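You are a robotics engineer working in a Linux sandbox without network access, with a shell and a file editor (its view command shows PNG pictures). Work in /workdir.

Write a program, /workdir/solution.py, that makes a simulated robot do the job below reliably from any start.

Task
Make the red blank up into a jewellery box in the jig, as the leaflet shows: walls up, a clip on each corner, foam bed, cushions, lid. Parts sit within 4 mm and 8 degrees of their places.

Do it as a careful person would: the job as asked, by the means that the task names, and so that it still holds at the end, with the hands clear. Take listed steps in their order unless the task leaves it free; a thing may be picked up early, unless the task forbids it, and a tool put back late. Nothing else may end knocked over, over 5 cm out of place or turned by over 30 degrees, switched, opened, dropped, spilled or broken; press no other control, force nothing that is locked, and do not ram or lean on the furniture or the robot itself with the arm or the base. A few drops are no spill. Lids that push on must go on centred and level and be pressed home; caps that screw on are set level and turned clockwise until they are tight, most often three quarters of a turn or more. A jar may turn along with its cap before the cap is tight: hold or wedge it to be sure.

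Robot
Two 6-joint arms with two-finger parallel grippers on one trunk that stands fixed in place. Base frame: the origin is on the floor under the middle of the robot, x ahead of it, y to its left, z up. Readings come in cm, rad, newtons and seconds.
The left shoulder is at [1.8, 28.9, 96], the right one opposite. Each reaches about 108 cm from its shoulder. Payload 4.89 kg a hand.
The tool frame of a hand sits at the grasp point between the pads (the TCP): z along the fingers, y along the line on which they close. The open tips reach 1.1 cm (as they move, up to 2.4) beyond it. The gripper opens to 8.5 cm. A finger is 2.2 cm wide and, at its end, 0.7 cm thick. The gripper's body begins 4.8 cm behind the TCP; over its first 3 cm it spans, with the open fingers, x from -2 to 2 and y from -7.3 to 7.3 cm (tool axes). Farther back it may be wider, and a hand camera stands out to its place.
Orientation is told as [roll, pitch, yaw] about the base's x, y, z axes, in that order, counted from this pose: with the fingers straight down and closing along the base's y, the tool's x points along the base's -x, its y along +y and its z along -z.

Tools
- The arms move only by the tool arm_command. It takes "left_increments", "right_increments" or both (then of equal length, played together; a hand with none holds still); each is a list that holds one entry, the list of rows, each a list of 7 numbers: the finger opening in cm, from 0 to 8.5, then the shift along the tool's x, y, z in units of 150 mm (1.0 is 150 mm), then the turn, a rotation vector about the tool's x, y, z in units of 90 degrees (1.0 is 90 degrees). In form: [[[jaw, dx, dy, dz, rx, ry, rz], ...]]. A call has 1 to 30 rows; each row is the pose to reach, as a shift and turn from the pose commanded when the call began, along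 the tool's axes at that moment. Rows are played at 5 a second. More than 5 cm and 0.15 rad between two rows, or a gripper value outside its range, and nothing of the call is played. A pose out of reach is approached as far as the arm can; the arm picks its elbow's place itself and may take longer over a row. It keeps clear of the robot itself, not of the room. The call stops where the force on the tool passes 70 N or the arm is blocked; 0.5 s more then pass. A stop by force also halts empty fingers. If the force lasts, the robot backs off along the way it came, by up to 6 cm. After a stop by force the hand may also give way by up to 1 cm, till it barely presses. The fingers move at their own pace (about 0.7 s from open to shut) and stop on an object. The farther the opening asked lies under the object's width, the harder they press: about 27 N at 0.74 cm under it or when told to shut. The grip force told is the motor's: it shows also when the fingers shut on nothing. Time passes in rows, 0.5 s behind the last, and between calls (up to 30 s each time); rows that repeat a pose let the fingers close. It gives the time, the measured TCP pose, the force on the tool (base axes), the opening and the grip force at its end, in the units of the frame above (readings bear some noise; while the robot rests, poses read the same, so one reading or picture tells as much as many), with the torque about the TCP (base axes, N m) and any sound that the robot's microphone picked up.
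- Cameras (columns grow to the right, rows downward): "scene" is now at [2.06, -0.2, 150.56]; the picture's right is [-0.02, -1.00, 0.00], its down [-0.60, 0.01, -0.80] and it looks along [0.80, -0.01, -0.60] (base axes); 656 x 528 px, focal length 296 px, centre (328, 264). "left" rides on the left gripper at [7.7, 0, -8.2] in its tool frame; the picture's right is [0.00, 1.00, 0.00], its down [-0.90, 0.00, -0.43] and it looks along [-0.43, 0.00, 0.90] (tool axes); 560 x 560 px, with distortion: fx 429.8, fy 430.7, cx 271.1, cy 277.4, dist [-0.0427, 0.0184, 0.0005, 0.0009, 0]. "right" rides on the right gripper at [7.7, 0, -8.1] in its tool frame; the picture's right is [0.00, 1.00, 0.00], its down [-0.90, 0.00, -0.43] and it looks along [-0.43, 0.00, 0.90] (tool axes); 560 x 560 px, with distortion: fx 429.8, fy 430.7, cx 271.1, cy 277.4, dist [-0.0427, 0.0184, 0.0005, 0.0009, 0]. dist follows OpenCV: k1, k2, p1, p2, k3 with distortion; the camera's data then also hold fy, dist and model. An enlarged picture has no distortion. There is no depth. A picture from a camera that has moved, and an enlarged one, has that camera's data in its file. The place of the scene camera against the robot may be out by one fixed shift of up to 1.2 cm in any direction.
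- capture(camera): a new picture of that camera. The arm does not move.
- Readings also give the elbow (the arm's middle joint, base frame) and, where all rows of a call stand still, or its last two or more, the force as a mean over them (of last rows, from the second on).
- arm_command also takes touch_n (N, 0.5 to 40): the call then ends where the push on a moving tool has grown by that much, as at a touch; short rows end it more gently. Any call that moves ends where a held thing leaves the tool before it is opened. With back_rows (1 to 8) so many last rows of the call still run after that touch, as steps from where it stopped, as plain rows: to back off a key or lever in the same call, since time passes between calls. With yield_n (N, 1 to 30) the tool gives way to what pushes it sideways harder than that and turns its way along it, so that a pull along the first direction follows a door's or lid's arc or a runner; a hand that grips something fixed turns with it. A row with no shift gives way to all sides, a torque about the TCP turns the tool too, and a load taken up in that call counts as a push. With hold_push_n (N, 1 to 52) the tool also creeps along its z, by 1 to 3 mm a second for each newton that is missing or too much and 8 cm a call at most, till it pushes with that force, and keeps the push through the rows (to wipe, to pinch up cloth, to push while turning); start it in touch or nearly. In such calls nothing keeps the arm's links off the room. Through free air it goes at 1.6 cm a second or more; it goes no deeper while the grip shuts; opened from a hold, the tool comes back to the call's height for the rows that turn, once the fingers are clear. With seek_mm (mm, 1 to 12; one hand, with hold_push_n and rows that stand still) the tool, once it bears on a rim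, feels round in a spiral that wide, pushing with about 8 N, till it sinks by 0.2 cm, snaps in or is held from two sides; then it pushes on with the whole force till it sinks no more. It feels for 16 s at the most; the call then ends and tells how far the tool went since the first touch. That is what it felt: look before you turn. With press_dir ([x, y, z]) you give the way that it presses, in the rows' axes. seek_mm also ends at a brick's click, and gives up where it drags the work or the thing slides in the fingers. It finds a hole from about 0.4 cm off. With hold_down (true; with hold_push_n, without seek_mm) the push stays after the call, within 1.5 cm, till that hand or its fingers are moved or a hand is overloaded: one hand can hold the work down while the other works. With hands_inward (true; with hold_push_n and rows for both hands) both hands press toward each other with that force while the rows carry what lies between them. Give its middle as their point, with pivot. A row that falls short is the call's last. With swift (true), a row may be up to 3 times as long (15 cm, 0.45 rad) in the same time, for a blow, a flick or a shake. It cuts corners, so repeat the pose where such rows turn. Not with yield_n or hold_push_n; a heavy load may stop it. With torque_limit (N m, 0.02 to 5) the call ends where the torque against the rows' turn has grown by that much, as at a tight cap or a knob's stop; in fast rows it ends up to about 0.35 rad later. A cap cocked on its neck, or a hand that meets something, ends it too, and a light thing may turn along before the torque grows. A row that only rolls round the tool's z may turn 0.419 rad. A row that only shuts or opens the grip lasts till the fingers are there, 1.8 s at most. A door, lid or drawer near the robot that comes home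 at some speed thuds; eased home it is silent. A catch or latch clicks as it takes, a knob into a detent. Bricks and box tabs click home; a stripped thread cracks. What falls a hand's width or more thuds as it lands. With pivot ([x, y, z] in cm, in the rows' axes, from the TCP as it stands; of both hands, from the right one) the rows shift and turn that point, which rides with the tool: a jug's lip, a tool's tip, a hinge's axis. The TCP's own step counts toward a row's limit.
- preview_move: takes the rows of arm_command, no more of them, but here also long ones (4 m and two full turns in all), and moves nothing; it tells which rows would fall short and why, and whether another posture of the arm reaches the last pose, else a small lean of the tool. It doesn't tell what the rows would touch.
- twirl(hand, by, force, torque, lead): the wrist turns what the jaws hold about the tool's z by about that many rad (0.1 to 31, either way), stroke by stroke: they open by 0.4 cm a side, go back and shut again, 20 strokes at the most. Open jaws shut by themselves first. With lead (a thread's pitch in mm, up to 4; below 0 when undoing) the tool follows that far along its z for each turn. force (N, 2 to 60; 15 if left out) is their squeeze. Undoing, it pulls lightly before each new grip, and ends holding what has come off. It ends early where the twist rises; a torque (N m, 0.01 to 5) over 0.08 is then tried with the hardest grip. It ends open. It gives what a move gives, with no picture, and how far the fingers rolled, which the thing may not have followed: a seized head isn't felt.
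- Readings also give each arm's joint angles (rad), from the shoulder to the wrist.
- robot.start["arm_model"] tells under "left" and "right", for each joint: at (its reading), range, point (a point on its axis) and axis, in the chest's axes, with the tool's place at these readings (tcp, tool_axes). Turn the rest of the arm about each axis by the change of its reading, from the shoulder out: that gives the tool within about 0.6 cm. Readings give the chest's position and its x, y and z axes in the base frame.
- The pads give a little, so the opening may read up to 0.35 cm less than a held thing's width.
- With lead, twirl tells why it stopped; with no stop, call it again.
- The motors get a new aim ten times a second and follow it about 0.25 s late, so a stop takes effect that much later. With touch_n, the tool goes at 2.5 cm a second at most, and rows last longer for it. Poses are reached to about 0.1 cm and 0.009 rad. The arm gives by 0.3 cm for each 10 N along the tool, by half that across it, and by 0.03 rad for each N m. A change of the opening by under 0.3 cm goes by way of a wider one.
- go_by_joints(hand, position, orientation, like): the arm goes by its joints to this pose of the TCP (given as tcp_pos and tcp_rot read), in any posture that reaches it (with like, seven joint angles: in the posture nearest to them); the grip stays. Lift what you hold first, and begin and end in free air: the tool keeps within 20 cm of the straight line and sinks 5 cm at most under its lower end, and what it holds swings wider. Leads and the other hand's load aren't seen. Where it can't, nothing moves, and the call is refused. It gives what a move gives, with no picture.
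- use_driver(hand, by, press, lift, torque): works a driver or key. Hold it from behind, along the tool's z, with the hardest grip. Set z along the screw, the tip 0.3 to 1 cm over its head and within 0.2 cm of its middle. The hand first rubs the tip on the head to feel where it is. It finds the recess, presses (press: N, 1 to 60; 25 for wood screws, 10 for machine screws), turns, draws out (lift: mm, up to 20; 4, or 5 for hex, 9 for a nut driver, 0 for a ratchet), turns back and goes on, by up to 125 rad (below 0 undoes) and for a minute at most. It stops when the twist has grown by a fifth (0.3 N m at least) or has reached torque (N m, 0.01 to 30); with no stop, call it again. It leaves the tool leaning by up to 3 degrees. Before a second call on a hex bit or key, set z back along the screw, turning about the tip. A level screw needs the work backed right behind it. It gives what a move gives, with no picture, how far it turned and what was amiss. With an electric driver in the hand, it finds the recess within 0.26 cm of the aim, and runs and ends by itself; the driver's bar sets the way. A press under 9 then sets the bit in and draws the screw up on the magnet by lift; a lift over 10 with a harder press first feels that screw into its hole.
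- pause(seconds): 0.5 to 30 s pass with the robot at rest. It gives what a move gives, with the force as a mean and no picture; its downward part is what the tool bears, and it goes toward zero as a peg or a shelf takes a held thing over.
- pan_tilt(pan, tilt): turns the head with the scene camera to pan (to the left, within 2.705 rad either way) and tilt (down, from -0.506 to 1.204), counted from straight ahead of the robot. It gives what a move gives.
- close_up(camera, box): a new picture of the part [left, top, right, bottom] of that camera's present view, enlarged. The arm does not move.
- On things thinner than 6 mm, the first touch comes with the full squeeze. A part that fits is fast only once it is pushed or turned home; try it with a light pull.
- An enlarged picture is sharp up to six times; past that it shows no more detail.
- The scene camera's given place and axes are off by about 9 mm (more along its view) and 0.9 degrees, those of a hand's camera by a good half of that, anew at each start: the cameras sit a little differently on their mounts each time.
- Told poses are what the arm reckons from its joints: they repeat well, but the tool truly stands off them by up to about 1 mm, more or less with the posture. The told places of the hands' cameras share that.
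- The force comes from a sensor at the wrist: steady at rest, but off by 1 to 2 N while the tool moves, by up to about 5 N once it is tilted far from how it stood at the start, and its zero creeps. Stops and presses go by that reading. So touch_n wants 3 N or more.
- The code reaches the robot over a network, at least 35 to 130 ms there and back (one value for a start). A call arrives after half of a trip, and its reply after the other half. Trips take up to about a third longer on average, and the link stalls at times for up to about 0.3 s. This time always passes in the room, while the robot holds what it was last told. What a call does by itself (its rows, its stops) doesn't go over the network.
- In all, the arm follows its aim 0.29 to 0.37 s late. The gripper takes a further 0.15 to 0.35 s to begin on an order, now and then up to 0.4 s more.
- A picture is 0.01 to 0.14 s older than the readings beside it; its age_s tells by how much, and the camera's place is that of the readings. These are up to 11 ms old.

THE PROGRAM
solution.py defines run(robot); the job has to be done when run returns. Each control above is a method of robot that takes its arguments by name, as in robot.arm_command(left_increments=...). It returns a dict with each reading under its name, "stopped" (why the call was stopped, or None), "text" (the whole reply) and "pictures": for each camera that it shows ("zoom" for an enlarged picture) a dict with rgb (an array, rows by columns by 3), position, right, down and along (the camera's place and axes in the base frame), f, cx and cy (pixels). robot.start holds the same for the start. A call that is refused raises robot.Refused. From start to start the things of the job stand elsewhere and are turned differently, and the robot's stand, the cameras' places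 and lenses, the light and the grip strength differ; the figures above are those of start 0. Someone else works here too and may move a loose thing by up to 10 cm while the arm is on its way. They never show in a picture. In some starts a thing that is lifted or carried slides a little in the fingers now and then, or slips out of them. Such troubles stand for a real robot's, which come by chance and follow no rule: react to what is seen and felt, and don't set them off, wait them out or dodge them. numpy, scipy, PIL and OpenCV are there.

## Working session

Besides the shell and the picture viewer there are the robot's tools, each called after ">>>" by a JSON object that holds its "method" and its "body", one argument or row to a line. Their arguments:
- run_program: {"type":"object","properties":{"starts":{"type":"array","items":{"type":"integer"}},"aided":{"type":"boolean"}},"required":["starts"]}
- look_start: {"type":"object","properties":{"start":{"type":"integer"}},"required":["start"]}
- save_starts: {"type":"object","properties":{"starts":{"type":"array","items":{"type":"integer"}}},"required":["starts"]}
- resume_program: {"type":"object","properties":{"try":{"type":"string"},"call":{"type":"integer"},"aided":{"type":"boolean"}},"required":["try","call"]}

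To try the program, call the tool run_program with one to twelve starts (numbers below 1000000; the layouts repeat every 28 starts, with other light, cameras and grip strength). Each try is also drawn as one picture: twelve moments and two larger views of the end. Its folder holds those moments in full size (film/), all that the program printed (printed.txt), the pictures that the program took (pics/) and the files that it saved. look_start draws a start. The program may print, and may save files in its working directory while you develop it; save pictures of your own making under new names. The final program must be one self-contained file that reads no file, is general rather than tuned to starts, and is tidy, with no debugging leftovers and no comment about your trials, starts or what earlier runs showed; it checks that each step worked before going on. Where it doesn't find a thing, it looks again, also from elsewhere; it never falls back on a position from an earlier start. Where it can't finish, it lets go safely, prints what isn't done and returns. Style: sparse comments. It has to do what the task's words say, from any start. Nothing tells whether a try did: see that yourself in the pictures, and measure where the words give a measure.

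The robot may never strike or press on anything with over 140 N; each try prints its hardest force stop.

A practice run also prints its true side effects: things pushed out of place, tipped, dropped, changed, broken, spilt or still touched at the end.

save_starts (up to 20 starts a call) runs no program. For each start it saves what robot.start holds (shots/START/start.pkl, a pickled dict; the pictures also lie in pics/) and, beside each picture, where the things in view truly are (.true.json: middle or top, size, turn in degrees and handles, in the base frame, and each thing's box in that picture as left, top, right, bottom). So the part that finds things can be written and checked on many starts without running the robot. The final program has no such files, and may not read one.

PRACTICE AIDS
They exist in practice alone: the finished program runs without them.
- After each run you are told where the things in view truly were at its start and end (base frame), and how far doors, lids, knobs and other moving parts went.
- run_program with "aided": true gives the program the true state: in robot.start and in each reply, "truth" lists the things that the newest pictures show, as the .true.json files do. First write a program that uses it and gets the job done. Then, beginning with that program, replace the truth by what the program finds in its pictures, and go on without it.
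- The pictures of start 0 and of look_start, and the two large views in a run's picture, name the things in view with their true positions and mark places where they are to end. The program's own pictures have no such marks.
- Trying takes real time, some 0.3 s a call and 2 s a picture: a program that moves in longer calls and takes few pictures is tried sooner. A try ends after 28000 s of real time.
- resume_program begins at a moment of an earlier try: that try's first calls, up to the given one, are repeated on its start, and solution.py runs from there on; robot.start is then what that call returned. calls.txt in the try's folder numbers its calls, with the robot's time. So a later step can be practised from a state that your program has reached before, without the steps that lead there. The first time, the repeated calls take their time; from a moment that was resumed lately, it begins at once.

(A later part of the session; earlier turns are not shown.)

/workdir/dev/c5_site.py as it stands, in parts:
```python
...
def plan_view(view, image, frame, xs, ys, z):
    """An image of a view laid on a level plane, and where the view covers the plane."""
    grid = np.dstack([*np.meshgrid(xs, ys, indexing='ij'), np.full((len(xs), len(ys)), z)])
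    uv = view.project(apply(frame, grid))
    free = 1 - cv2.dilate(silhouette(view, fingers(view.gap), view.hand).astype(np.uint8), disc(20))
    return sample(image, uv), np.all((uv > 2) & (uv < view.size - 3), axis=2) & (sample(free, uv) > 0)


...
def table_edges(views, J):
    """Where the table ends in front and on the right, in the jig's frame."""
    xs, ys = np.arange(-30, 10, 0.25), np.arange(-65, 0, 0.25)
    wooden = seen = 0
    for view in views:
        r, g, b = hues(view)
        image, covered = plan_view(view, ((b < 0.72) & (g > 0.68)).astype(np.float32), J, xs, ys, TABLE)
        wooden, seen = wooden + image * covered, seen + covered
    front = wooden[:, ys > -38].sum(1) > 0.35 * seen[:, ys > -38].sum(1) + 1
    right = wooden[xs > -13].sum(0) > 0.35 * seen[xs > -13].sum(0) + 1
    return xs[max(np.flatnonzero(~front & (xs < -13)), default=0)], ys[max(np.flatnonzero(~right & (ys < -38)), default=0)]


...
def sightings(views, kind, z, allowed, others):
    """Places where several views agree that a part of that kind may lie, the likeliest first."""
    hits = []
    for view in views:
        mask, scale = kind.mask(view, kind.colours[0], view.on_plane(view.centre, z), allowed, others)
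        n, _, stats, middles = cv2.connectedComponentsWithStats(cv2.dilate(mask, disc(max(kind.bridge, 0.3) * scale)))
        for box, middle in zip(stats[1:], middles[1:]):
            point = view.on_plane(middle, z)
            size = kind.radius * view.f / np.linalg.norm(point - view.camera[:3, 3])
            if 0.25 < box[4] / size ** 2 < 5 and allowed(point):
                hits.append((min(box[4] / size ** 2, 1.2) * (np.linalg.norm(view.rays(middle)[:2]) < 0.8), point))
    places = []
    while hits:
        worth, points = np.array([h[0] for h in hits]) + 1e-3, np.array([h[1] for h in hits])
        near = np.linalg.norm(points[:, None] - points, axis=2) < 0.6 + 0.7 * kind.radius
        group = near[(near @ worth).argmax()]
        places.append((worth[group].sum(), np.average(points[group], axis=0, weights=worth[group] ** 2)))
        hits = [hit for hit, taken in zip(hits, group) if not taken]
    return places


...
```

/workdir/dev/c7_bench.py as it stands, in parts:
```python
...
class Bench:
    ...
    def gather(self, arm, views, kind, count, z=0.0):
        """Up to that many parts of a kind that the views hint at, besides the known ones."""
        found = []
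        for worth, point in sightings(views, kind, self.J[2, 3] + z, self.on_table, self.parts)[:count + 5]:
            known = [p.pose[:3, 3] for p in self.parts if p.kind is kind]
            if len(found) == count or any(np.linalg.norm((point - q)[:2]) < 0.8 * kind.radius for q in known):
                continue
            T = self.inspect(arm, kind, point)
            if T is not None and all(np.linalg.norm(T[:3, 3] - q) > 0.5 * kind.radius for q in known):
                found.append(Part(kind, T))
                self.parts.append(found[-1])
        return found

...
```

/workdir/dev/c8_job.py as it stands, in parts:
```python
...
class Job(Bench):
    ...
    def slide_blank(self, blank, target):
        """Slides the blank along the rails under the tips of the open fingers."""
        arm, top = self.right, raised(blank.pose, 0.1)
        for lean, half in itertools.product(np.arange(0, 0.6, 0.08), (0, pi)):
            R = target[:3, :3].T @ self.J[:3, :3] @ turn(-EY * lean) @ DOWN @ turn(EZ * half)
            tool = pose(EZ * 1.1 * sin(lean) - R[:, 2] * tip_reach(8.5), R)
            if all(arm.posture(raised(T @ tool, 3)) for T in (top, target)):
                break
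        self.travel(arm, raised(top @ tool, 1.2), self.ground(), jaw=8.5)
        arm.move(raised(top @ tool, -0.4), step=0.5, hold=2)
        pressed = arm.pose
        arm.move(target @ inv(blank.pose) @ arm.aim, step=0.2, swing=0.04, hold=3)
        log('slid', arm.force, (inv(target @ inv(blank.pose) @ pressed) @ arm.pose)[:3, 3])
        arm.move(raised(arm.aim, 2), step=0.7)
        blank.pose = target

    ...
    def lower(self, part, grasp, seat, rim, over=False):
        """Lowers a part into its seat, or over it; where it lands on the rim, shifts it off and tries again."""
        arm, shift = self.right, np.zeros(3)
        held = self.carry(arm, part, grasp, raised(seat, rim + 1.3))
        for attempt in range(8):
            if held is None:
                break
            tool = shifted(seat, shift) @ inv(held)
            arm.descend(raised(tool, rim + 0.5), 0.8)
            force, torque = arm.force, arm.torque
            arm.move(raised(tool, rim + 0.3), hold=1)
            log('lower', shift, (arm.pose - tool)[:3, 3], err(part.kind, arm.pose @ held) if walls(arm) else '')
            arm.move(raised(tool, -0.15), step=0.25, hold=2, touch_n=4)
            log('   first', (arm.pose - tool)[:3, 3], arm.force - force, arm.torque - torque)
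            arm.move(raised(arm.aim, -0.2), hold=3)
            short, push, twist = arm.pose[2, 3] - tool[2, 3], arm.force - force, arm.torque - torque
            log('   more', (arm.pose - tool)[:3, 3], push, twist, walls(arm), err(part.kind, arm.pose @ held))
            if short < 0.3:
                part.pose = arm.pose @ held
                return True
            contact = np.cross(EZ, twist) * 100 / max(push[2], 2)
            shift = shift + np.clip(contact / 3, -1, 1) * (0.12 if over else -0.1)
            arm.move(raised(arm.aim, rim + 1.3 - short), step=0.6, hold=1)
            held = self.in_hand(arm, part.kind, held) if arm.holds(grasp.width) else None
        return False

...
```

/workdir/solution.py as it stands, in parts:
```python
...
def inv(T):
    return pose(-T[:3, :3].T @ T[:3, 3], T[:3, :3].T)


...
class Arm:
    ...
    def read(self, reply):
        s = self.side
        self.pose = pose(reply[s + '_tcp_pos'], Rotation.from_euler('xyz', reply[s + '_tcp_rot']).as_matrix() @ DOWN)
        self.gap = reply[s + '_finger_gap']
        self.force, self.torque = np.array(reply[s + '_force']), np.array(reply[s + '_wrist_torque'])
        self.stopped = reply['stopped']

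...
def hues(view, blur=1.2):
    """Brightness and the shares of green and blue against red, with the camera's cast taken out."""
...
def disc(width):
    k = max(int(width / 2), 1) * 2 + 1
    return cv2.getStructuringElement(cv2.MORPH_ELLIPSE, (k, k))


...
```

```bash
cd /workdir/dev; python3 - <<'E'
def sub(f,a,b):
    s=open(f).read(); assert s.count(a)==1,(f,a,s.count(a)); open(f,'w').write(s.replace(a,b))
sub('c8_job.py',"        pressed = arm.pose\n","")
sub('c8_job.py',"        log('slid', arm.force, (inv(target @ inv(blank.pose) @ pressed) @ arm.pose)[:3, 3])\n","        log('slid', arm.force)\n")
sub('c8_job.py',"for attempt in range(8):","for _ in range(8):")
sub('c7_bench.py',"for worth, point in sightings(","for _, point in sightings(")
sub('c5_site.py',"n, _, stats, middles = cv2.connectedComponentsWithStats(cv2.dilate(mask, disc(max(kind.bridge, 0.3) * scale)))","stats, middles = cv2.connectedComponentsWithStats(cv2.dilate(mask, disc(max(kind.bridge, 0.3) * scale)))[2:]")
sub('c5_site.py',"        r, g, b = hues(view)\n        image, covered = plan_view(view, ((b < 0.72)","        _, g, b = hues(view)\n        image, covered = plan_view(view, ((b < 0.72)")
E
python3 t90.py | tail -5; python3 final.py; cd ..; grep -nE "log\(|save\(|Spy|truth|checkpoint|astray|open\(" solution.py; python3 -m pyflakes solution.py 2>&1 | head; python3 -c "
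import time;t=time.time();import solution;print(time.time()-t)"; grep -n "#" solution.py; tail -22 solution.py
```

```text
table_edges {'r'}
sightings {'n', '_'}
gather {'worth'}
slide_blank {'pressed'}
lower {'attempt'}
1788 lines
455:        view.cache[blur] = np.log(cv2.GaussianBlur(view.rgb.astype(np.float32), (0, 0), blur) + 14)
python3.13: No module named pyflakes
0.7078237533569336
16:# Lengths are in cm, angles in rad; a pose is a 4 x 4 matrix in the base frame.
89:# ---------------------------------------------------------------- arms and cameras
242:# ---------------------------------------------------------------- shapes
370:# Heights over the jig's plate.
422:# The blank's base, and its hinges: each with x along the crease and y along the flat wall.
444:# In the jig's frame: the jig with its board and the blank's stand, and the back of the bench, which the hands avoid.
450:# ---------------------------------------------------------------- fitting shapes to pictures
568:# ---------------------------------------------------------------- finding things
756:# ---------------------------------------------------------------- the bench
910:# ---------------------------------------------------------------- grasps
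1053:# ---------------------------------------------------------------- looking and handling
1055:# Places in the jig's frame that each hand looks down on to search the bench.
1117:        # Rows are relative, so small errors would add up unless the aim is reset at rest.
1172:        # A cushion's top and bottom look alike; one on its side has most likely rolled away from the jig.
1293:        # One view hardly tells a clip's shift sideways from a slide down; only the slide is likely.
1338:                # A part is easiest to right with its top toward the arm; a clip that stands like a roof, with it sideways.
1451:# ---------------------------------------------------------------- the job
1455:# How a kind of part may be gripped, and the ways to lay it down on the way, each with what is then still to do.
1513:        # The wall springs back: bent this far, it carries the base about level.
1687:            # The walls' spring works the box up out of the jig unless it is pressed home again.
        return done

    def fit_lid(self):
        recipe = Recipe(LID, handle_grasps(EY, 2.0, 2.2, 1.6, 0.8), [])
        self.assemble(recipe, [self.middle(FLOOR + 3.33, s * pi / 2) for s in (1, -1)], self.close_box)


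def run(robot):
    job = Job(robot)
    steps = [('walls', job.raise_walls), ('clips', job.fit_clips), ('foam bed', job.fit_bed),
             ('cushions', job.fit_cushions), ('lid', job.fit_lid)]
    try:
        job.find_jig()
        job.survey()
        job.lay_out_clips()
        while steps:
            steps[0][1]()
            steps.pop(0)
        print('The box is made up.')
    except Exception as trouble:
        print(f'Stopped: {trouble}. Not done: {", ".join(name for name, _ in steps)}.')
    job.clear_hands()
```

>>> {"method": "run_program", "body": {
  "starts": [327,308,309,312,316,318,319,320,321,329,332,335]
}}

```text
start 327: the program ran to its end; ended at 1383 s after 560 calls; force stops 1, the hardest at 70 N; side effects: none; picture: runs/029_start327/film.png
truly, at the start (base frame, cm): red tray blank middle [74.2, 9.0, 77.1], turned -90.0 degrees; corner clip middle [63.5, -8.1, 75.2], turned -8.0 degrees; corner clip middle [90.0, -4.8, 73.5], turned 172.0 degrees; corner clip middle [86.8, -13.2, 74.0], turned 84.0 degrees; corner clip middle [70.8, -28.4, 75.2], turned -49.0 degrees; foam bed middle [77.2, -43.0, 75.2], turned 149.0 degrees; ring cushion middle [89.5, -27.7, 75.5], turned 58.0 degrees; ring cushion middle [64.2, -44.2, 75.7], turned 34.0 degrees; ribboned lid middle [82.3, 32.5, 75.8], turned -83.0 degrees; red tray blank near wall middle [67.7, 9.0, 77.1], turned to -0.0 degrees (shut 90.0, open 0.0); red tray blank left wall middle [74.2, 17.0, 77.1], turned to -0.0 degrees (shut 90.0, open 0.0); red tray blank right wall middle [74.2, 1.0, 77.1], turned to -0.0 degrees (shut 90.0, open 0.0); red tray blank far wall middle [80.7, 9.0, 77.1], turned to -0.0 degrees (shut 90.0, open 0.0); forming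 jig middle [76.2, -11.5, 75.7], turned -90.0 degrees; plywood board middle [74.2, -9.0, 75.0], turned -90.0 degrees; front left blank near short wall middle [88.5, 20.7, 73.1], turned to 0.0 degrees (shut 0.0, open 90.0)
truly, at the end (base frame, cm): red tray blank middle [76.3, -11.5, 75.3], turned -90.0 degrees; corner clip middle [71.9, -17.2, 77.7], turned -180.0 degrees; corner clip middle [80.5, -17.2, 77.7], turned -90.0 degrees; ribboned lid middle [76.2, -11.4, 79.0], turned -90.0 degrees
truly, parts that move: red tray blank near wall turns from 90 (shut) to 0 (open) degrees: -0 at the start, -0 to 89.5 on the way, 85.6 at the end; red tray blank left wall turns from 90 (shut) to 0 (open) degrees: -0 at the start, -0 to 89.2 on the way, 87.5 at the end; red tray blank right wall turns from 90 (shut) to 0 (open) degrees: -0 at the start, -0 to 89.8 on the way, 87.4 at the end; red tray blank far wall turns from 90 (shut) to 0 (open) degrees: -0 at the start, -0 to 90.4 on the way, 88.4 at the end; front left blank near short wall turns from 0 (shut) to 90 (open) degrees: 0 at the start, 0 to 0 on the way, 0 at the end; front right blank near short wall turns from 0 (shut) to 90 (open) degrees: 0 at the start, 0 to 0 on the way, 0 at the end; front right blank right long wall turns from 0 (shut) to 90 (open) degrees: 0 at the start, 0 to 0 on the way, 0 at the end; front left blank left long wall turns from 0 (shut) to 90 (open) degrees: 0 at the start, 0 to 0 on the way, 0 at the end
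The box is made up.

start 308: the program ran to its end; ended at 1221 s after 516 calls; force stops 0; side effects: none; picture: runs/029_start308/film.png
truly, at the start (base frame, cm): red tray blank middle [84.2, 9.0, 77.1], turned -90.0 degrees; corner clip middle [70.9, -11.7, 73.8], turned -165.0 degrees; corner clip middle [93.6, -39.7, 75.2], turned 28.0 degrees; corner clip middle [75.5, -4.3, 75.2], turned -116.0 degrees; corner clip middle [86.1, -26.1, 75.2], turned -93.0 degrees; foam bed middle [80.3, -45.8, 75.2], turned 110.0 degrees; ring cushion middle [99.5, -34.2, 75.0], turned 103.0 degrees; ring cushion middle [87.4, -31.8, 75.7], turned 104.0 degrees; ribboned lid middle [84.5, 31.0, 76.1], turned -173.0 degrees; red tray blank near wall middle [77.7, 9.0, 77.1], turned to -0.0 degrees (shut 90.0, open 0.0); red tray blank left wall middle [84.2, 17.0, 77.1], turned to -0.0 degrees (shut 90.0, open 0.0); red tray blank right wall middle [84.2, 1.0, 77.1], turned to -0.0 degrees (shut 90.0, open 0.0); red tray blank far wall middle [90.7, 9.0, 77.1], turned to -0.0 degrees (shut 90.0, open 0.0); plywood board middle [84.2, -9.0, 75.0], turned -90.0 degrees
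truly, at the end (base frame, cm): red tray blank middle [86.3, -11.5, 75.3], turned -90.0 degrees; corner clip middle [81.9, -17.3, 77.7], turned 180.0 degrees; corner clip middle [90.5, -17.3, 77.7], turned -90.0 degrees; ribboned lid middle [86.3, -11.5, 79.0], turned -90.0 degrees; kitchen scale middle [35.0, -72.6, 72.9], turned 180.0 degrees
truly, parts that move: red tray blank near wall turns from 90 (shut) to 0 (open) degrees: -0 at the start, -0 to 89.5 on the way, 86.7 at the end; red tray blank left wall turns from 90 (shut) to 0 (open) degrees: -0 at the start, -0 to 89.8 on the way, 88.8 at the end; red tray blank right wall turns from 90 (shut) to 0 (open) degrees: -0 at the start, -0 to 88.3 on the way, 85.9 at the end; red tray blank far wall turns from 90 (shut) to 0 (open) degrees: -0 at the start, -0 to 89.9 on the way, 87.3 at the end; front right blank near short wall turns from 0 (shut) to 90 (open) degrees: 0 at the start, 0 to 0 on the way, 0 at the end; front right blank right long wall turns from 0 (shut) to 90 (open) degrees: 0 at the start, 0 to 0 on the way, 0 at the end; front left blank near short wall turns from 0 (shut) to 90 (open) degrees: 0 at the start, 0 to 0 on the way, 0 at the end; front left blank left long wall turns from 0 (shut) to 90 (open) degrees: 0 at the start, 0 to 0 on the way, 0 at the end
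The box is made up.

start 309: the program ran to its end; ended at 1372 s after 553 calls; force stops 0; side effects: none; picture: runs/029_start309/film.png
truly, at the start (base frame, cm): red tray blank middle [84.2, -1.0, 77.1], turned -90.0 degrees; corner clip middle [97.0, -49.4, 74.2], turned -90.0 degrees; corner clip middle [76.4, -27.5, 75.2], turned 43.0 degrees; corner clip middle [97.3, -44.1, 74.2], turned -111.0 degrees; corner clip middle [87.3, -40.7, 75.2], turned 73.0 degrees; foam bed middle [90.2, -59.4, 75.2], turned 177.0 degrees; ring cushion middle [81.5, -35.0, 75.7], turned -101.0 degrees; ring cushion middle [99.3, -22.8, 75.8], turned -87.0 degrees; ribboned lid middle [85.9, 17.1, 76.1], turned -22.0 degrees; red tray blank near wall middle [77.7, -1.0, 77.1], turned to -0.0 degrees (shut 90.0, open 0.0); red tray blank left wall middle [84.2, 7.0, 77.1], turned to -0.0 degrees (shut 90.0, open 0.0); red tray blank right wall middle [84.2, -9.0, 77.1], turned to -0.0 degrees (shut 90.0, open 0.0)
truly, at the end (base frame, cm): red tray blank middle [86.3, -21.5, 75.3], turned -90.0 degrees; corner clip middle [90.5, -27.3, 77.7], turned -90.0 degrees; ring cushion middle [86.1, -18.8, 76.7], turned -90.0 degrees; ribboned lid middle [86.2, -21.5, 79.0], turned -90.0 degrees
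truly, parts that move: red tray blank near wall turns from 90 (shut) to 0 (open) degrees: -0 at the start, -0 to 89.6 on the way, 85.5 at the end; red tray blank left wall turns from 90 (shut) to 0 (open) degrees: -0 at the start, -0 to 89.8 on the way, 88.6 at the end; red tray blank right wall turns from 90 (shut) to 0 (open) degrees: -0 at the start, -0 to 88 on the way, 86 at the end; red tray blank far wall turns from 90 (shut) to 0 (open) degrees: -0 at the start, -0 to 89.3 on the way, 88.4 at the end; front right blank near short wall turns from 0 (shut) to 90 (open) degrees: 0 at the start, 0 to 0 on the way, 0 at the end; front right blank right long wall turns from 0 (shut) to 90 (open) degrees: 0 at the start, 0 to 0 on the way, 0 at the end; front left blank near short wall turns from 0 (shut) to 90 (open) degrees: 0 at the start, 0 to 0 on the way, 0 at the end; front left blank left long wall turns from 0 (shut) to 90 (open) degrees: 0 at the start, 0 to 0 on the way, 0 at the end
The box is made up.

start 312: the program ran to its end; ended at 1522 s after 602 calls; force stops 0; side effects: none; picture: runs/029_start312/film.png
truly, at the start (base frame, cm): red tray blank middle [79.2, 19.0, 77.1], turned -90.0 degrees; corner clip middle [88.7, -31.6, 75.2], turned 1.0 degrees; corner clip middle [81.4, -24.8, 75.2], turned 73.0 degrees; corner clip middle [95.1, -5.2, 74.4], turned -129.0 degrees; foam bed middle [75.9, -39.8, 75.2], turned 32.0 degrees; ring cushion middle [88.8, -16.5, 75.7], turned 103.0 degrees; ring cushion middle [70.2, -20.6, 75.7], turned -92.0 degrees; ribboned lid middle [81.5, 44.8, 75.9], turned 133.0 degrees; red tray blank near wall middle [72.7, 19.0, 77.1], turned to -0.0 degrees (shut 90.0, open 0.0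); red tray blank left wall middle [79.2, 27.0, 77.1], turned to -0.0 degrees (shut 90.0, open 0.0); red tray blank right wall middle [79.2, 11.0, 77.1], turned to -0.0 degrees (shut 90.0, open 0.0); red tray blank far wall middle [85.7, 19.0, 77.1], turned to -0.0 degrees (shut 90.0, open 0.0)
truly, at the end (base frame, cm): red tray blank middle [81.3, -1.5, 75.3], turned -90.0 degrees; ribboned lid middle [81.2, -1.5, 79.0], turned -90.0 degrees; kitchen scale middle [30.0, -62.6, 72.9], turned 180.0 degrees
truly, parts that move: red tray blank near wall turns from 90 (shut) to 0 (open) degrees: -0 at the start, -0 to 89.7 on the way, 85.7 at the end; red tray blank left wall turns from 90 (shut) to 0 (open) degrees: -0 at the start, -0 to 89.2 on the way, 88.6 at the end; red tray blank right wall turns from 90 (shut) to 0 (open) degrees: -0 at the start, -0 to 87.2 on the way, 86.3 at the end; red tray blank far wall turns from 90 (shut) to 0 (open) degrees: -0 at the start, -0 to 90.2 on the way, 88.4 at the end; front right blank near short wall turns from 0 (shut) to 90 (open) degrees: 0 at the start, 0 to 0 on the way, 0 at the end; front right blank right long wall turns from 0 (shut) to 90 (open) degrees: 0 at the start, 0 to 0 on the way, 0 at the end; front left blank near short wall turns from 0 (shut) to 90 (open) degrees: 0 at the start, 0 to 0 on the way, 0 at the end; kitchen scale tare button slides from 0 (shut) to 2 (open) mm: -0 at the start, -0 to -0 on the way, -0 at the end
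The box is made up.

start 316: the program ran to its end; ended at 2449 s after 1087 calls; force stops 1, the hardest at 70 N; side effects: none; picture: runs/029_start316/film.png
truly, at the start (base frame, cm): red tray blank middle [84.2, 9.0, 77.1], turned -90.0 degrees; corner clip middle [75.6, -13.7, 75.2], turned 25.0 degrees; corner clip middle [97.1, -10.7, 74.6], turned 102.0 degrees; corner clip middle [72.9, -22.1, 74.1], turned -26.0 degrees; corner clip middle [95.0, -36.9, 75.2], turned 66.0 degrees; foam bed middle [78.1, -43.5, 75.2], turned -155.0 degrees; ring cushion middle [79.7, -30.5, 75.7], turned 100.0 degrees; ring cushion middle [99.3, -29.6, 75.8], turned -51.0 degrees; ribboned lid middle [90.2, 29.2, 76.1], turned -154.0 degrees; red tray blank near wall middle [77.7, 9.0, 77.1], turned to -0.0 degrees (shut 90.0, open 0.0); red tray blank left wall middle [84.2, 17.0, 77.1], turned to -0.0 degrees (shut 90.0, open 0.0)
truly, at the end (base frame, cm): red tray blank middle [86.3, -11.4, 75.3], turned -90.0 degrees; corner clip middle [90.5, -17.3, 77.7], turned -90.0 degrees; corner clip middle [90.5, -5.8, 77.7], turned 0.0 degrees; corner clip middle [82.0, -17.3, 77.7], turned -180.0 degrees; ribboned lid middle [86.2, -11.6, 79.0], turned -90.0 degrees; kitchen scale tare button middle [29.5, -64.0, 73.9], slid to -0.0 (shut 0.0, open 0.2); kitchen scale middle [35.0, -72.6, 72.9], turned 180.0 degrees
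truly, parts that move: red tray blank near wall turns from 90 (shut) to 0 (open) degrees: -0 at the start, -0 to 89.7 on the way, 86.3 at the end; red tray blank left wall turns from 90 (shut) to 0 (open) degrees: -0 at the start, -0 to 90.4 on the way, 88.9 at the end; red tray blank right wall turns from 90 (shut) to 0 (open) degrees: -0 at the start, -0 to 88.5 on the way, 85.8 at the end; red tray blank far wall turns from 90 (shut) to 0 (open) degrees: -0 at the start, -0 to 90.7 on the way, 87.7 at the end; front right blank near short wall turns from 0 (shut) to 90 (open) degrees: 0 at the start, 0 to 0 on the way, 0 at the end; front right blank right long wall turns from 0 (shut) to 90 (open) degrees: 0 at the start, 0 to 0 on the way, 0 at the end; kitchen scale tare button slides from 0 (shut) to 2 (open) mm: -0 at the start, -0 to -0 on the way, -0 at the end; front left blank near short wall turns from 0 (shut) to 90 (open) degrees: 0 at the start, 0 to 0 on the way, 0 at the end
The box is made up.

start 318: the program ran to its end; ended at 1345 s after 539 calls; force stops 1, the hardest at 70 N; side effects: none; picture: runs/029_start318/film.png
truly, at the start (base frame, cm): red tray blank middle [84.2, 14.0, 77.1], turned -90.0 degrees; corner clip middle [76.7, -1.7, 75.2], turned 98.0 degrees; corner clip middle [100.9, -19.3, 74.3], turned 162.0 degrees; corner clip middle [72.9, -14.9, 74.4], turned 63.0 degrees; corner clip middle [92.4, -32.7, 75.2], turned -18.0 degrees; foam bed middle [77.7, -42.1, 75.2], turned -159.0 degrees; ring cushion middle [81.2, -26.8, 75.7], turned 177.0 degrees; ring cushion middle [93.9, -24.0, 75.7], turned -102.0 degrees; ribboned lid middle [78.0, 36.6, 76.1], turned -75.0 degrees; forming jig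 middle [86.2, -6.5, 75.7], turned -90.0 degrees; red tray blank near wall middle [77.7, 14.0, 77.1], turned to -0.0 degrees (shut 90.0, open 0.0); plywood board middle [84.2, -4.0, 75.0], turned -90.0 degrees; red tray blank left wall middle [84.2, 22.0, 77.1], turned to -0.0 degrees (shut 90.0, open 0.0); red tray blank right wall middle [84.2, 6.0, 77.1], turned to -0.0 degrees (shut 90.0, open 0.0)
truly, at the end (base frame, cm): red tray blank middle [86.3, -6.5, 75.3], turned -90.0 degrees; corner clip middle [81.9, -0.8, 77.7], turned 90.0 degrees; corner clip middle [90.5, -12.4, 77.7], turned -90.0 degrees; ring cushion middle [86.1, -3.7, 76.7], turned -90.0 degrees; ribboned lid middle [86.2, -6.6, 79.0], turned 90.0 degrees; kitchen scale tare button middle [29.5, -59.0, 73.9], slid to -0.0 (shut 0.0, open 0.2); kitchen scale middle [35.0, -67.6, 72.9], turned 180.0 degrees
truly, parts that move: red tray blank near wall turns from 90 (shut) to 0 (open) degrees: -0 at the start, -0 to 90.8 on the way, 85.4 at the end; red tray blank left wall turns from 90 (shut) to 0 (open) degrees: -0 at the start, -0 to 90.6 on the way, 89.1 at the end; red tray blank right wall turns from 90 (shut) to 0 (open) degrees: -0 at the start, -0 to 88.5 on the way, 85.6 at the end; red tray blank far wall turns from 90 (shut) to 0 (open) degrees: -0 at the start, -0 to 92 on the way, 88.5 at the end; front right blank near short wall turns from 0 (shut) to 90 (open) degrees: 0 at the start, 0 to 0 on the way, 0 at the end; front right blank right long wall turns from 0 (shut) to 90 (open) degrees: 0 at the start, 0 to 0 on the way, 0 at the end; front left blank near short wall turns from 0 (shut) to 90 (open) degrees: 0 at the start, 0 to 0 on the way, 0 at the end; front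 left blank left long wall turns from 0 (shut) to 90 (open) degrees: 0 at the start, 0 to 0 on the way, 0 at the end
The box is made up.

start 319: the program ran to its end; ended at 1110 s after 464 calls; force stops 0; side effects: none; picture: runs/029_start319/film.png
truly, at the start (base frame, cm): red tray blank middle [79.2, 4.0, 77.1], turned -90.0 degrees; corner clip middle [72.0, -33.2, 75.2], turned 106.0 degrees; corner clip middle [71.3, -44.7, 75.2], turned 63.0 degrees; corner clip middle [94.5, -20.2, 74.0], turned -23.0 degrees; corner clip middle [93.4, -31.5, 75.4], turned 144.0 degrees; foam bed middle [79.2, -47.5, 75.2], turned -90.0 degrees; ring cushion middle [94.6, -38.5, 74.3], turned -93.0 degrees; ring cushion middle [88.5, -50.8, 75.7], turned 178.0 degrees; ribboned lid middle [73.2, 27.5, 75.8], turned 175.0 degrees; red tray blank near wall middle [72.7, 4.0, 77.1], turned to -0.0 degrees (shut 90.0, open 0.0); red tray blank left wall middle [79.2, 12.0, 77.1], turned to -0.0 degrees (shut 90.0, open 0.0); forming jig middle [81.2, -16.5, 75.7], turned -90.0 degrees; plywood board middle [79.2, -14.0, 75.0], turned -90.0 degrees; red tray blank right wall middle [79.2, -4.0, 77.1], turned to -0.0 degrees (shut 90.0, open 0.0)
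truly, at the end (base frame, cm): red tray blank middle [81.3, -16.5, 75.3], turned -90.0 degrees; ribboned lid middle [81.2, -16.4, 79.0], turned 90.0 degrees
truly, parts that move: red tray blank near wall turns from 90 (shut) to 0 (open) degrees: -0 at the start, -0 to 90.3 on the way, 85.1 at the end; red tray blank left wall turns from 90 (shut) to 0 (open) degrees: -0 at the start, -0 to 88.8 on the way, 86.4 at the end; red tray blank right wall turns from 90 (shut) to 0 (open) degrees: -0 at the start, -0 to 90.7 on the way, 88.7 at the end; red tray blank far wall turns from 90 (shut) to 0 (open) degrees: -0 at the start, -0 to 90.9 on the way, 88.8 at the end; front right blank near short wall turns from 0 (shut) to 90 (open) degrees: 0 at the start, 0 to 0 on the way, 0 at the end; front right blank right long wall turns from 0 (shut) to 90 (open) degrees: 0 at the start, 0 to 0 on the way, 0 at the end; front left blank near short wall turns from 0 (shut) to 90 (open) degrees: 0 at the start, 0 to 0 on the way, 0 at the end; front left blank left long wall turns from 0 (shut) to 90 (open) degrees: 0 at the start, 0 to 0 on the way, 0 at the end
The box is made up.

start 320: the program ran to its end; ended at 1379 s after 575 calls; force stops 0; side effects: none; picture: runs/029_start320/film.png
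truly, at the start (base frame, cm): red tray blank middle [84.2, 14.0, 77.1], turned -90.0 degrees; corner clip middle [100.9, -9.6, 74.0], turned 75.0 degrees; corner clip middle [101.0, -26.2, 74.0], turned 89.0 degrees; corner clip middle [76.0, 3.5, 75.2], turned -138.0 degrees; corner clip middle [78.1, -44.1, 75.2], turned 8.0 degrees; foam bed middle [88.1, -36.8, 75.2], turned -15.0 degrees; ring cushion middle [75.6, -33.4, 75.7], turned 44.0 degrees; ring cushion middle [74.1, -14.4, 75.7], turned -20.0 degrees; ribboned lid middle [81.1, 36.7, 76.1], turned 172.0 degrees; red tray blank near wall middle [77.7, 14.0, 77.1], turned to -0.0 degrees (shut 90.0, open 0.0); red tray blank left wall middle [84.2, 22.0, 77.1], turned to -0.0 degrees (shut 90.0, open 0.0); red tray blank right wall middle [84.2, 6.0, 77.1], turned to -0.0 degrees (shut 90.0, open 0.0); red tray blank far wall middle [90.7, 14.0, 77.1], turned to -0.0 degrees (shut 90.0, open 0.0)
truly, at the end (base frame, cm): red tray blank middle [86.3, -6.5, 75.3], turned -90.0 degrees; corner clip middle [81.9, -12.3, 77.7], turned 180.0 degrees; ribboned lid middle [86.2, -6.5, 79.0], turned -90.0 degrees; kitchen scale tare button middle [29.5, -59.0, 73.9], slid to -0.0 (shut 0.0, open 0.2); kitchen scale middle [35.0, -67.6, 72.9], turned 180.0 degrees
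truly, parts that move: red tray blank near wall turns from 90 (shut) to 0 (open) degrees: -0 at the start, -0 to 89.6 on the way, 85.2 at the end; red tray blank left wall turns from 90 (shut) to 0 (open) degrees: -0 at the start, -0 to 90 on the way, 88.5 at the end; red tray blank right wall turns from 90 (shut) to 0 (open) degrees: -0 at the start, -0 to 89.5 on the way, 86.2 at the end; red tray blank far wall turns from 90 (shut) to 0 (open) degrees: -0 at the start, -0 to 90.2 on the way, 88.8 at the end; front right blank near short wall turns from 0 (shut) to 90 (open) degrees: 0 at the start, 0 to 0 on the way, 0 at the end; front right blank right long wall turns from 0 (shut) to 90 (open) degrees: 0 at the start, 0 to 0 on the way, 0 at the end; kitchen scale tare button slides from 0 (shut) to 2 (open) mm: -0 at the start, -0 to -0 on the way, -0 at the end; front left blank near short wall turns from 0 (shut) to 90 (open) degrees: 0 at the start, 0 to 0 on the way, 0 at the end
The box is made up.

start 321: the program ran to its end; ended at 139 s after 66 calls; force stops 0; side effects: none; picture: runs/029_start321/film.png
truly, at the start (base frame, cm): red tray blank middle [79.2, 19.0, 77.1], turned -90.0 degrees; corner clip middle [73.6, -20.8, 75.2], turned 171.0 degrees; corner clip middle [86.7, -31.8, 75.2], turned -139.0 degrees; corner clip middle [95.6, -15.7, 74.0], turned 1.0 degrees; corner clip middle [69.3, 8.4, 75.2], turned 87.0 degrees; foam bed middle [79.2, -32.5, 75.2], turned -90.0 degrees; ring cushion middle [69.7, -0.5, 75.7], turned -148.0 degrees; ring cushion middle [84.9, -18.8, 75.7], turned -141.0 degrees; ribboned lid middle [83.6, 42.3, 76.0], turned 141.0 degrees; red tray blank near wall middle [72.7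, 19.0, 77.1], turned to -0.0 degrees (shut 90.0, open 0.0); red tray blank left wall middle [79.2, 27.0, 77.1], turned to -0.0 degrees (shut 90.0, open 0.0); red tray blank right wall middle [79.2, 11.0, 77.1], turned to -0.0 degrees (shut 90.0, open 0.0); red tray blank far wall middle [85.7, 19.0, 77.1], turned to -0.0 degrees (shut 90.0, open 0.0); forming jig middle [81.2, -1.5, 75.7], turned -90.0 degrees; plywood board middle [79.2, 1.0, 75.0], turned -90.0 degrees
truly, at the end (base frame, cm): red tray blank middle [79.2, 19.0, 77.1], turned -90.0 degrees; corner clip middle [73.6, -20.8, 75.2], turned 171.0 degrees; corner clip middle [86.7, -31.8, 75.2], turned -139.0 degrees; corner clip middle [95.6, -15.7, 74.0], turned 1.0 degrees; corner clip middle [69.3, 8.4, 75.2], turned 87.0 degrees; foam bed middle [79.2, -32.5, 75.2], turned -90.0 degrees; ring cushion middle [69.7, -0.5, 75.7], turned -148.0 degrees; ring cushion middle [84.9, -18.8, 75.7], turned -141.0 degrees; ribboned lid middle [83.6, 42.3, 76.0], turned 141.0 degrees; kitchen scale middle [30.0, -62.6, 72.9], turned 180.0 degrees; kitchen scale tare button middle [24.5, -54.0, 73.9], slid to -0.0 (shut 0.0, open 0.2)
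truly, parts that move: red tray blank near wall turns from 90 (shut) to 0 (open) degrees: -0 at the start, -0 to -0 on the way, -0 at the end; red tray blank left wall turns from 90 (shut) to 0 (open) degrees: -0 at the start, -0 to -0 on the way, -0 at the end; red tray blank right wall turns from 90 (shut) to 0 (open) degrees: -0 at the start, -0 to -0 on the way, -0 at the end; red tray blank far wall turns from 90 (shut) to 0 (open) degrees: -0 at the start, -0 to -0 on the way, -0 at the end; front right blank near short wall turns from 0 (shut) to 90 (open) degrees: 0 at the start, 0 to 0 on the way, 0 at the end; front right blank right long wall turns from 0 (shut) to 90 (open) degrees: 0 at the start, 0 to 0 on the way, 0 at the end; kitchen scale tare button slides from 0 (shut) to 2 (open) mm: -0 at the start, -0 to -0 on the way, -0 at the end
Stopped: the jig was not found. Not done: walls, clips, foam bed, cushions, lid.

start 329: the program ran to its end; ended at 1262 s after 516 calls; force stops 1, the hardest at 70 N; side effects: none; picture: runs/029_start329/film.png
truly, at the start (base frame, cm): red tray blank middle [84.2, -1.0, 77.1], turned -90.0 degrees; corner clip middle [96.9, -37.2, 74.5], turned 125.0 degrees; corner clip middle [90.1, -40.8, 75.2], turned -40.0 degrees; corner clip middle [73.9, -13.2, 75.2], turned 145.0 degrees; corner clip middle [74.4, -49.9, 75.2], turned -61.0 degrees; foam bed middle [81.8, -62.0, 74.9], turned 85.0 degrees; ring cushion middle [75.4, -22.8, 75.7], turned -160.0 degrees; ring cushion middle [93.8, -48.5, 75.7], turned -157.0 degrees; ribboned lid middle [85.3, 20.1, 76.1], turned 171.0 degrees; red tray blank near wall middle [77.7, -1.0, 77.1], turned to -0.0 degrees (shut 90.0, open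 0.0); forming jig middle [86.2, -21.5, 75.7], turned -90.0 degrees; red tray blank left wall middle [84.2, 7.0, 77.1], turned to -0.0 degrees (shut 90.0, open 0.0); plywood board middle [84.2, -19.0, 75.0], turned -90.0 degrees; red tray blank right wall middle [84.2, -9.0, 77.1], turned to -0.0 degrees (shut 90.0, open 0.0)
truly, at the end (base frame, cm): red tray blank middle [86.3, -21.5, 75.3], turned -90.0 degrees; corner clip middle [90.5, -27.3, 77.7], turned -90.0 degrees; ring cushion middle [86.2, -24.3, 76.7], turned -90.0 degrees; ribboned lid middle [86.2, -21.5, 79.0], turned -90.0 degrees
truly, parts that move: red tray blank near wall turns from 90 (shut) to 0 (open) degrees: -0 at the start, -0 to 89.1 on the way, 86 at the end; red tray blank left wall turns from 90 (shut) to 0 (open) degrees: -0 at the start, -0 to 89.6 on the way, 88.2 at the end; red tray blank right wall turns from 90 (shut) to 0 (open) degrees: -0 at the start, -0 to 89 on the way, 86.5 at the end; red tray blank far wall turns from 90 (shut) to 0 (open) degrees: -0 at the start, -0 to 89.6 on the way, 87.8 at the end; front right blank near short wall turns from 0 (shut) to 90 (open) degrees: 0 at the start, 0 to 0 on the way, 0 at the end; front right blank right long wall turns from 0 (shut) to 90 (open) degrees: 0 at the start, 0 to 0 on the way, 0 at the end; front left blank near short wall turns from 0 (shut) to 90 (open) degrees: 0 at the start, 0 to 0 on the way, 0 at the end; front left blank left long wall turns from 0 (shut) to 90 (open) degrees: 0 at the start, 0 to 0 on the way, 0 at the end
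The box is made up.

start 332: the program ran to its end; ended at 1415 s after 564 calls; force stops 0; side effects: none; picture: runs/029_start332/film.png
truly, at the start (base frame, cm): red tray blank middle [79.2, 19.0, 77.1], turned -90.0 degrees; corner clip middle [69.4, 7.5, 75.2], turned 156.0 degrees; corner clip middle [79.1, -19.9, 75.2], turned -175.0 degrees; corner clip middle [89.7, -25.8, 75.0], turned -95.0 degrees; corner clip middle [68.1, -22.4, 74.1], turned -179.0 degrees; foam bed middle [82.6, -37.2, 75.2], turned 140.0 degrees; ring cushion middle [94.4, -19.2, 75.9], turned 72.0 degrees; ring cushion middle [98.1, -1.2, 75.0], turned -22.0 degrees; ribboned lid middle [76.8, 39.5, 76.1], turned 170.0 degrees; red tray blank near wall middle [72.7, 19.0, 77.1], turned to -0.0 degrees (shut 90.0, open 0.0); red tray blank left wall middle [79.2, 27.0, 77.1], turned to -0.0 degrees (shut 90.0, open 0.0); small packing box middle [100.5, -36.0, 76.5], turned -90.0 degrees; red tray blank right wall middle [79.2, 11.0, 77.1], turned to -0.0 degrees (shut 90.0, open 0.0)
truly, at the end (base frame, cm): red tray blank middle [81.3, -1.5, 75.3], turned -90.0 degrees; corner clip middle [76.9, -7.3, 77.7], turned -180.0 degrees; ring cushion middle [81.3, 1.4, 76.7], turned -89.0 degrees; ribboned lid middle [81.2, -1.5, 79.0], turned -90.0 degrees; kitchen scale middle [30.0, -62.6, 72.9], turned 180.0 degrees; kitchen scale tare button middle [24.5, -54.0, 73.9], slid to -0.0 (shut 0.0, open 0.2)
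truly, parts that move: red tray blank near wall turns from 90 (shut) to 0 (open) degrees: -0 at the start, -0 to 89.4 on the way, 85.1 at the end; red tray blank left wall turns from 90 (shut) to 0 (open) degrees: -0 at the start, -0 to 89.5 on the way, 88.1 at the end; red tray blank right wall turns from 90 (shut) to 0 (open) degrees: -0 at the start, -0 to 87.7 on the way, 86.6 at the end; red tray blank far wall turns from 90 (shut) to 0 (open) degrees: -0 at the start, -0 to 91.5 on the way, 88.9 at the end; front right blank near short wall turns from 0 (shut) to 90 (open) degrees: 0 at the start, 0 to 0 on the way, 0 at the end; front right blank right long wall turns from 0 (shut) to 90 (open) degrees: 0 at the start, 0 to 0 on the way, 0 at the end; front left blank near short wall turns from 0 (shut) to 90 (open) degrees: 0 at the start, 0 to 0 on the way, 0 at the end; front left blank left long wall turns from 0 (shut) to 90 (open) degrees: 0 at the start, 0 to 0 on the way, 0 at the end
The box is made up.

start 335: the program ran to its end; ended at 1275 s after 534 calls; force stops 0; side effects: none; picture: runs/029_start335/film.png
truly, at the start (base frame, cm): red tray blank middle [84.2, 4.0, 77.1], turned -90.0 degrees; corner clip middle [90.5, -28.7, 75.2], turned 27.0 degrees; corner clip middle [97.8, -29.0, 74.0], turned -3.0 degrees; corner clip middle [73.1, -10.7, 75.2], turned -2.0 degrees; corner clip middle [76.1, -30.0, 75.2], turned -109.0 degrees; foam bed middle [83.6, -51.5, 75.2], turned 91.0 degrees; ring cushion middle [99.5, -7.3, 74.5], turned 107.0 degrees; ring cushion middle [97.7, -35.1, 75.9], turned -66.0 degrees; ribboned lid middle [90.7, 26.0, 75.9], turned 123.0 degrees; forming jig middle [86.2, -16.5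, 75.7], turned -90.0 degrees; plywood board middle [84.2, -14.0, 75.0], turned -90.0 degrees; red tray blank right wall middle [84.2, -4.0, 77.1], turned to -0.0 degrees (shut 90.0, open 0.0); red tray blank near wall middle [77.7, 4.0, 77.1], turned to -0.0 degrees (shut 90.0, open 0.0); maroon box lid middle [104.0, -31.0, 73.8], turned -93.0 degrees; red tray blank left wall middle [84.2, 12.0, 77.1], turned to -0.0 degrees (shut 90.0, open 0.0); small packing box middle [105.5, -51.0, 76.5], turned -90.0 degrees
truly, at the end (base frame, cm): red tray blank middle [86.3, -16.5, 75.3], turned -90.0 degrees; corner clip middle [81.9, -10.8, 77.7], turned 90.0 degrees; ring cushion middle [86.1, -19.3, 76.7], turned -90.0 degrees; ribboned lid middle [86.2, -16.5, 79.0], turned 90.0 degrees; kitchen scale tare button middle [29.5, -69.0, 73.9], slid to -0.0 (shut 0.0, open 0.2)
truly, parts that move: red tray blank right wall turns from 90 (shut) to 0 (open) degrees: -0 at the start, -0 to 89.3 on the way, 86 at the end; red tray blank near wall turns from 90 (shut) to 0 (open) degrees: -0 at the start, -0 to 90.5 on the way, 86.3 at the end; red tray blank left wall turns from 90 (shut) to 0 (open) degrees: -0 at the start, -0 to 89.7 on the way, 88.8 at the end; red tray blank far wall turns from 90 (shut) to 0 (open) degrees: -0 at the start, -0 to 91.5 on the way, 87.7 at the end; front right blank near short wall turns from 0 (shut) to 90 (open) degrees: 0 at the start, 0 to 0.1 on the way, 0.1 at the end; front right blank right long wall turns from 0 (shut) to 90 (open) degrees: -0 at the start, -0 to 0.1 on the way, 0.1 at the end; front left blank near short wall turns from 0 (shut) to 90 (open) degrees: 0 at the start, 0 to 0 on the way, 0 at the end; front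 left blank left long wall turns from 0 (shut) to 90 (open) degrees: 0 at the start, 0 to 0 on the way, 0 at the end
The box is made up.
```

```bash
cd /workdir; ls runs/029_start321 runs/029_start321/pics | head -60; cat runs/029_start321/calls.txt | cut -c1-150 | head -80
```

```text
runs/029_start321:
calls.txt
film
film.png
pics
printed.txt
solution.py

runs/029_start321/pics:
000_left.json
000_left.png
000_right.json
000_right.png
000_scene.json
000_scene.png
004_zoom.json
004_zoom.png
006_zoom.json
006_zoom.png
009_zoom.json
009_zoom.png
011_zoom.json
011_zoom.png
014_zoom.json
014_zoom.png
016_zoom.json
016_zoom.png
020_zoom.json
020_zoom.png
023_zoom.json
023_zoom.png
025_zoom.json
025_zoom.png
028_zoom.json
028_zoom.png
030_zoom.json
030_zoom.png
033_zoom.json
033_zoom.png
037_zoom.json
037_zoom.png
040_zoom.json
040_zoom.png
042_zoom.json
042_zoom.png
045_zoom.json
045_zoom.png
047_zoom.json
047_zoom.png
050_zoom.json
050_zoom.png
054_zoom.json
054_zoom.png
057_zoom.json
057_zoom.png
059_zoom.json
059_zoom.png
062_zoom.json
062_zoom.png
064_zoom.json
1 3.3 s arm_command
2 9.1 s arm_command
3 9.2 s close_up
4 12.2 s arm_command
5 12.2 s close_up
6 15.9 s arm_command
7 16.0 s close_up
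8 17.9 s arm_command
9 17.9 s close_up
10 21.6 s arm_command
11 21.6 s close_up
12 24.8 s arm_command
13 24.9 s close_up
14 32.7 s arm_command
15 36.0 s arm_command
16 36.0 s close_up
17 39.0 s arm_command
18 39.0 s close_up
19 42.7 s arm_command
20 42.8 s close_up
21 44.7 s arm_command
22 44.7 s close_up
23 48.4 s arm_command
24 48.5 s close_up
25 51.6 s arm_command
26 51.6 s close_up
27 59.6 s arm_command
28 63.7 s arm_command
29 63.8 s close_up
30 67.1 s arm_command
31 67.2 s close_up
32 70.9 s arm_command
33 70.9 s close_up
34 72.8 s arm_command
35 72.9 s close_up
36 76.5 s arm_command
37 76.6 s close_up
38 79.7 s arm_command
39 79.7 s close_up
40 87.5 s arm_command
41 91.1 s arm_command
42 91.2 s close_up
43 94.1 s arm_command
44 94.2 s close_up
45 97.8 s arm_command
46 97.9 s close_up
47 99.8 s arm_command
48 100.0 s close_up
49 103.7 s arm_command
50 103.7 s close_up
51 106.8 s arm_command
52 106.9 s close_up
53 114.5 s arm_command
54 118.0 s arm_command
55 118.1 s close_up
56 121.1 s arm_command
57 121.1 s close_up
58 124.8 s arm_command
59 124.9 s close_up
60 126.7 s arm_command
61 126.8 s close_up
62 130.5 s arm_command
63 130.5 s close_up
64 133.6 s arm_command
65 133.7 s close_up
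66 139.1 s arm_command
```

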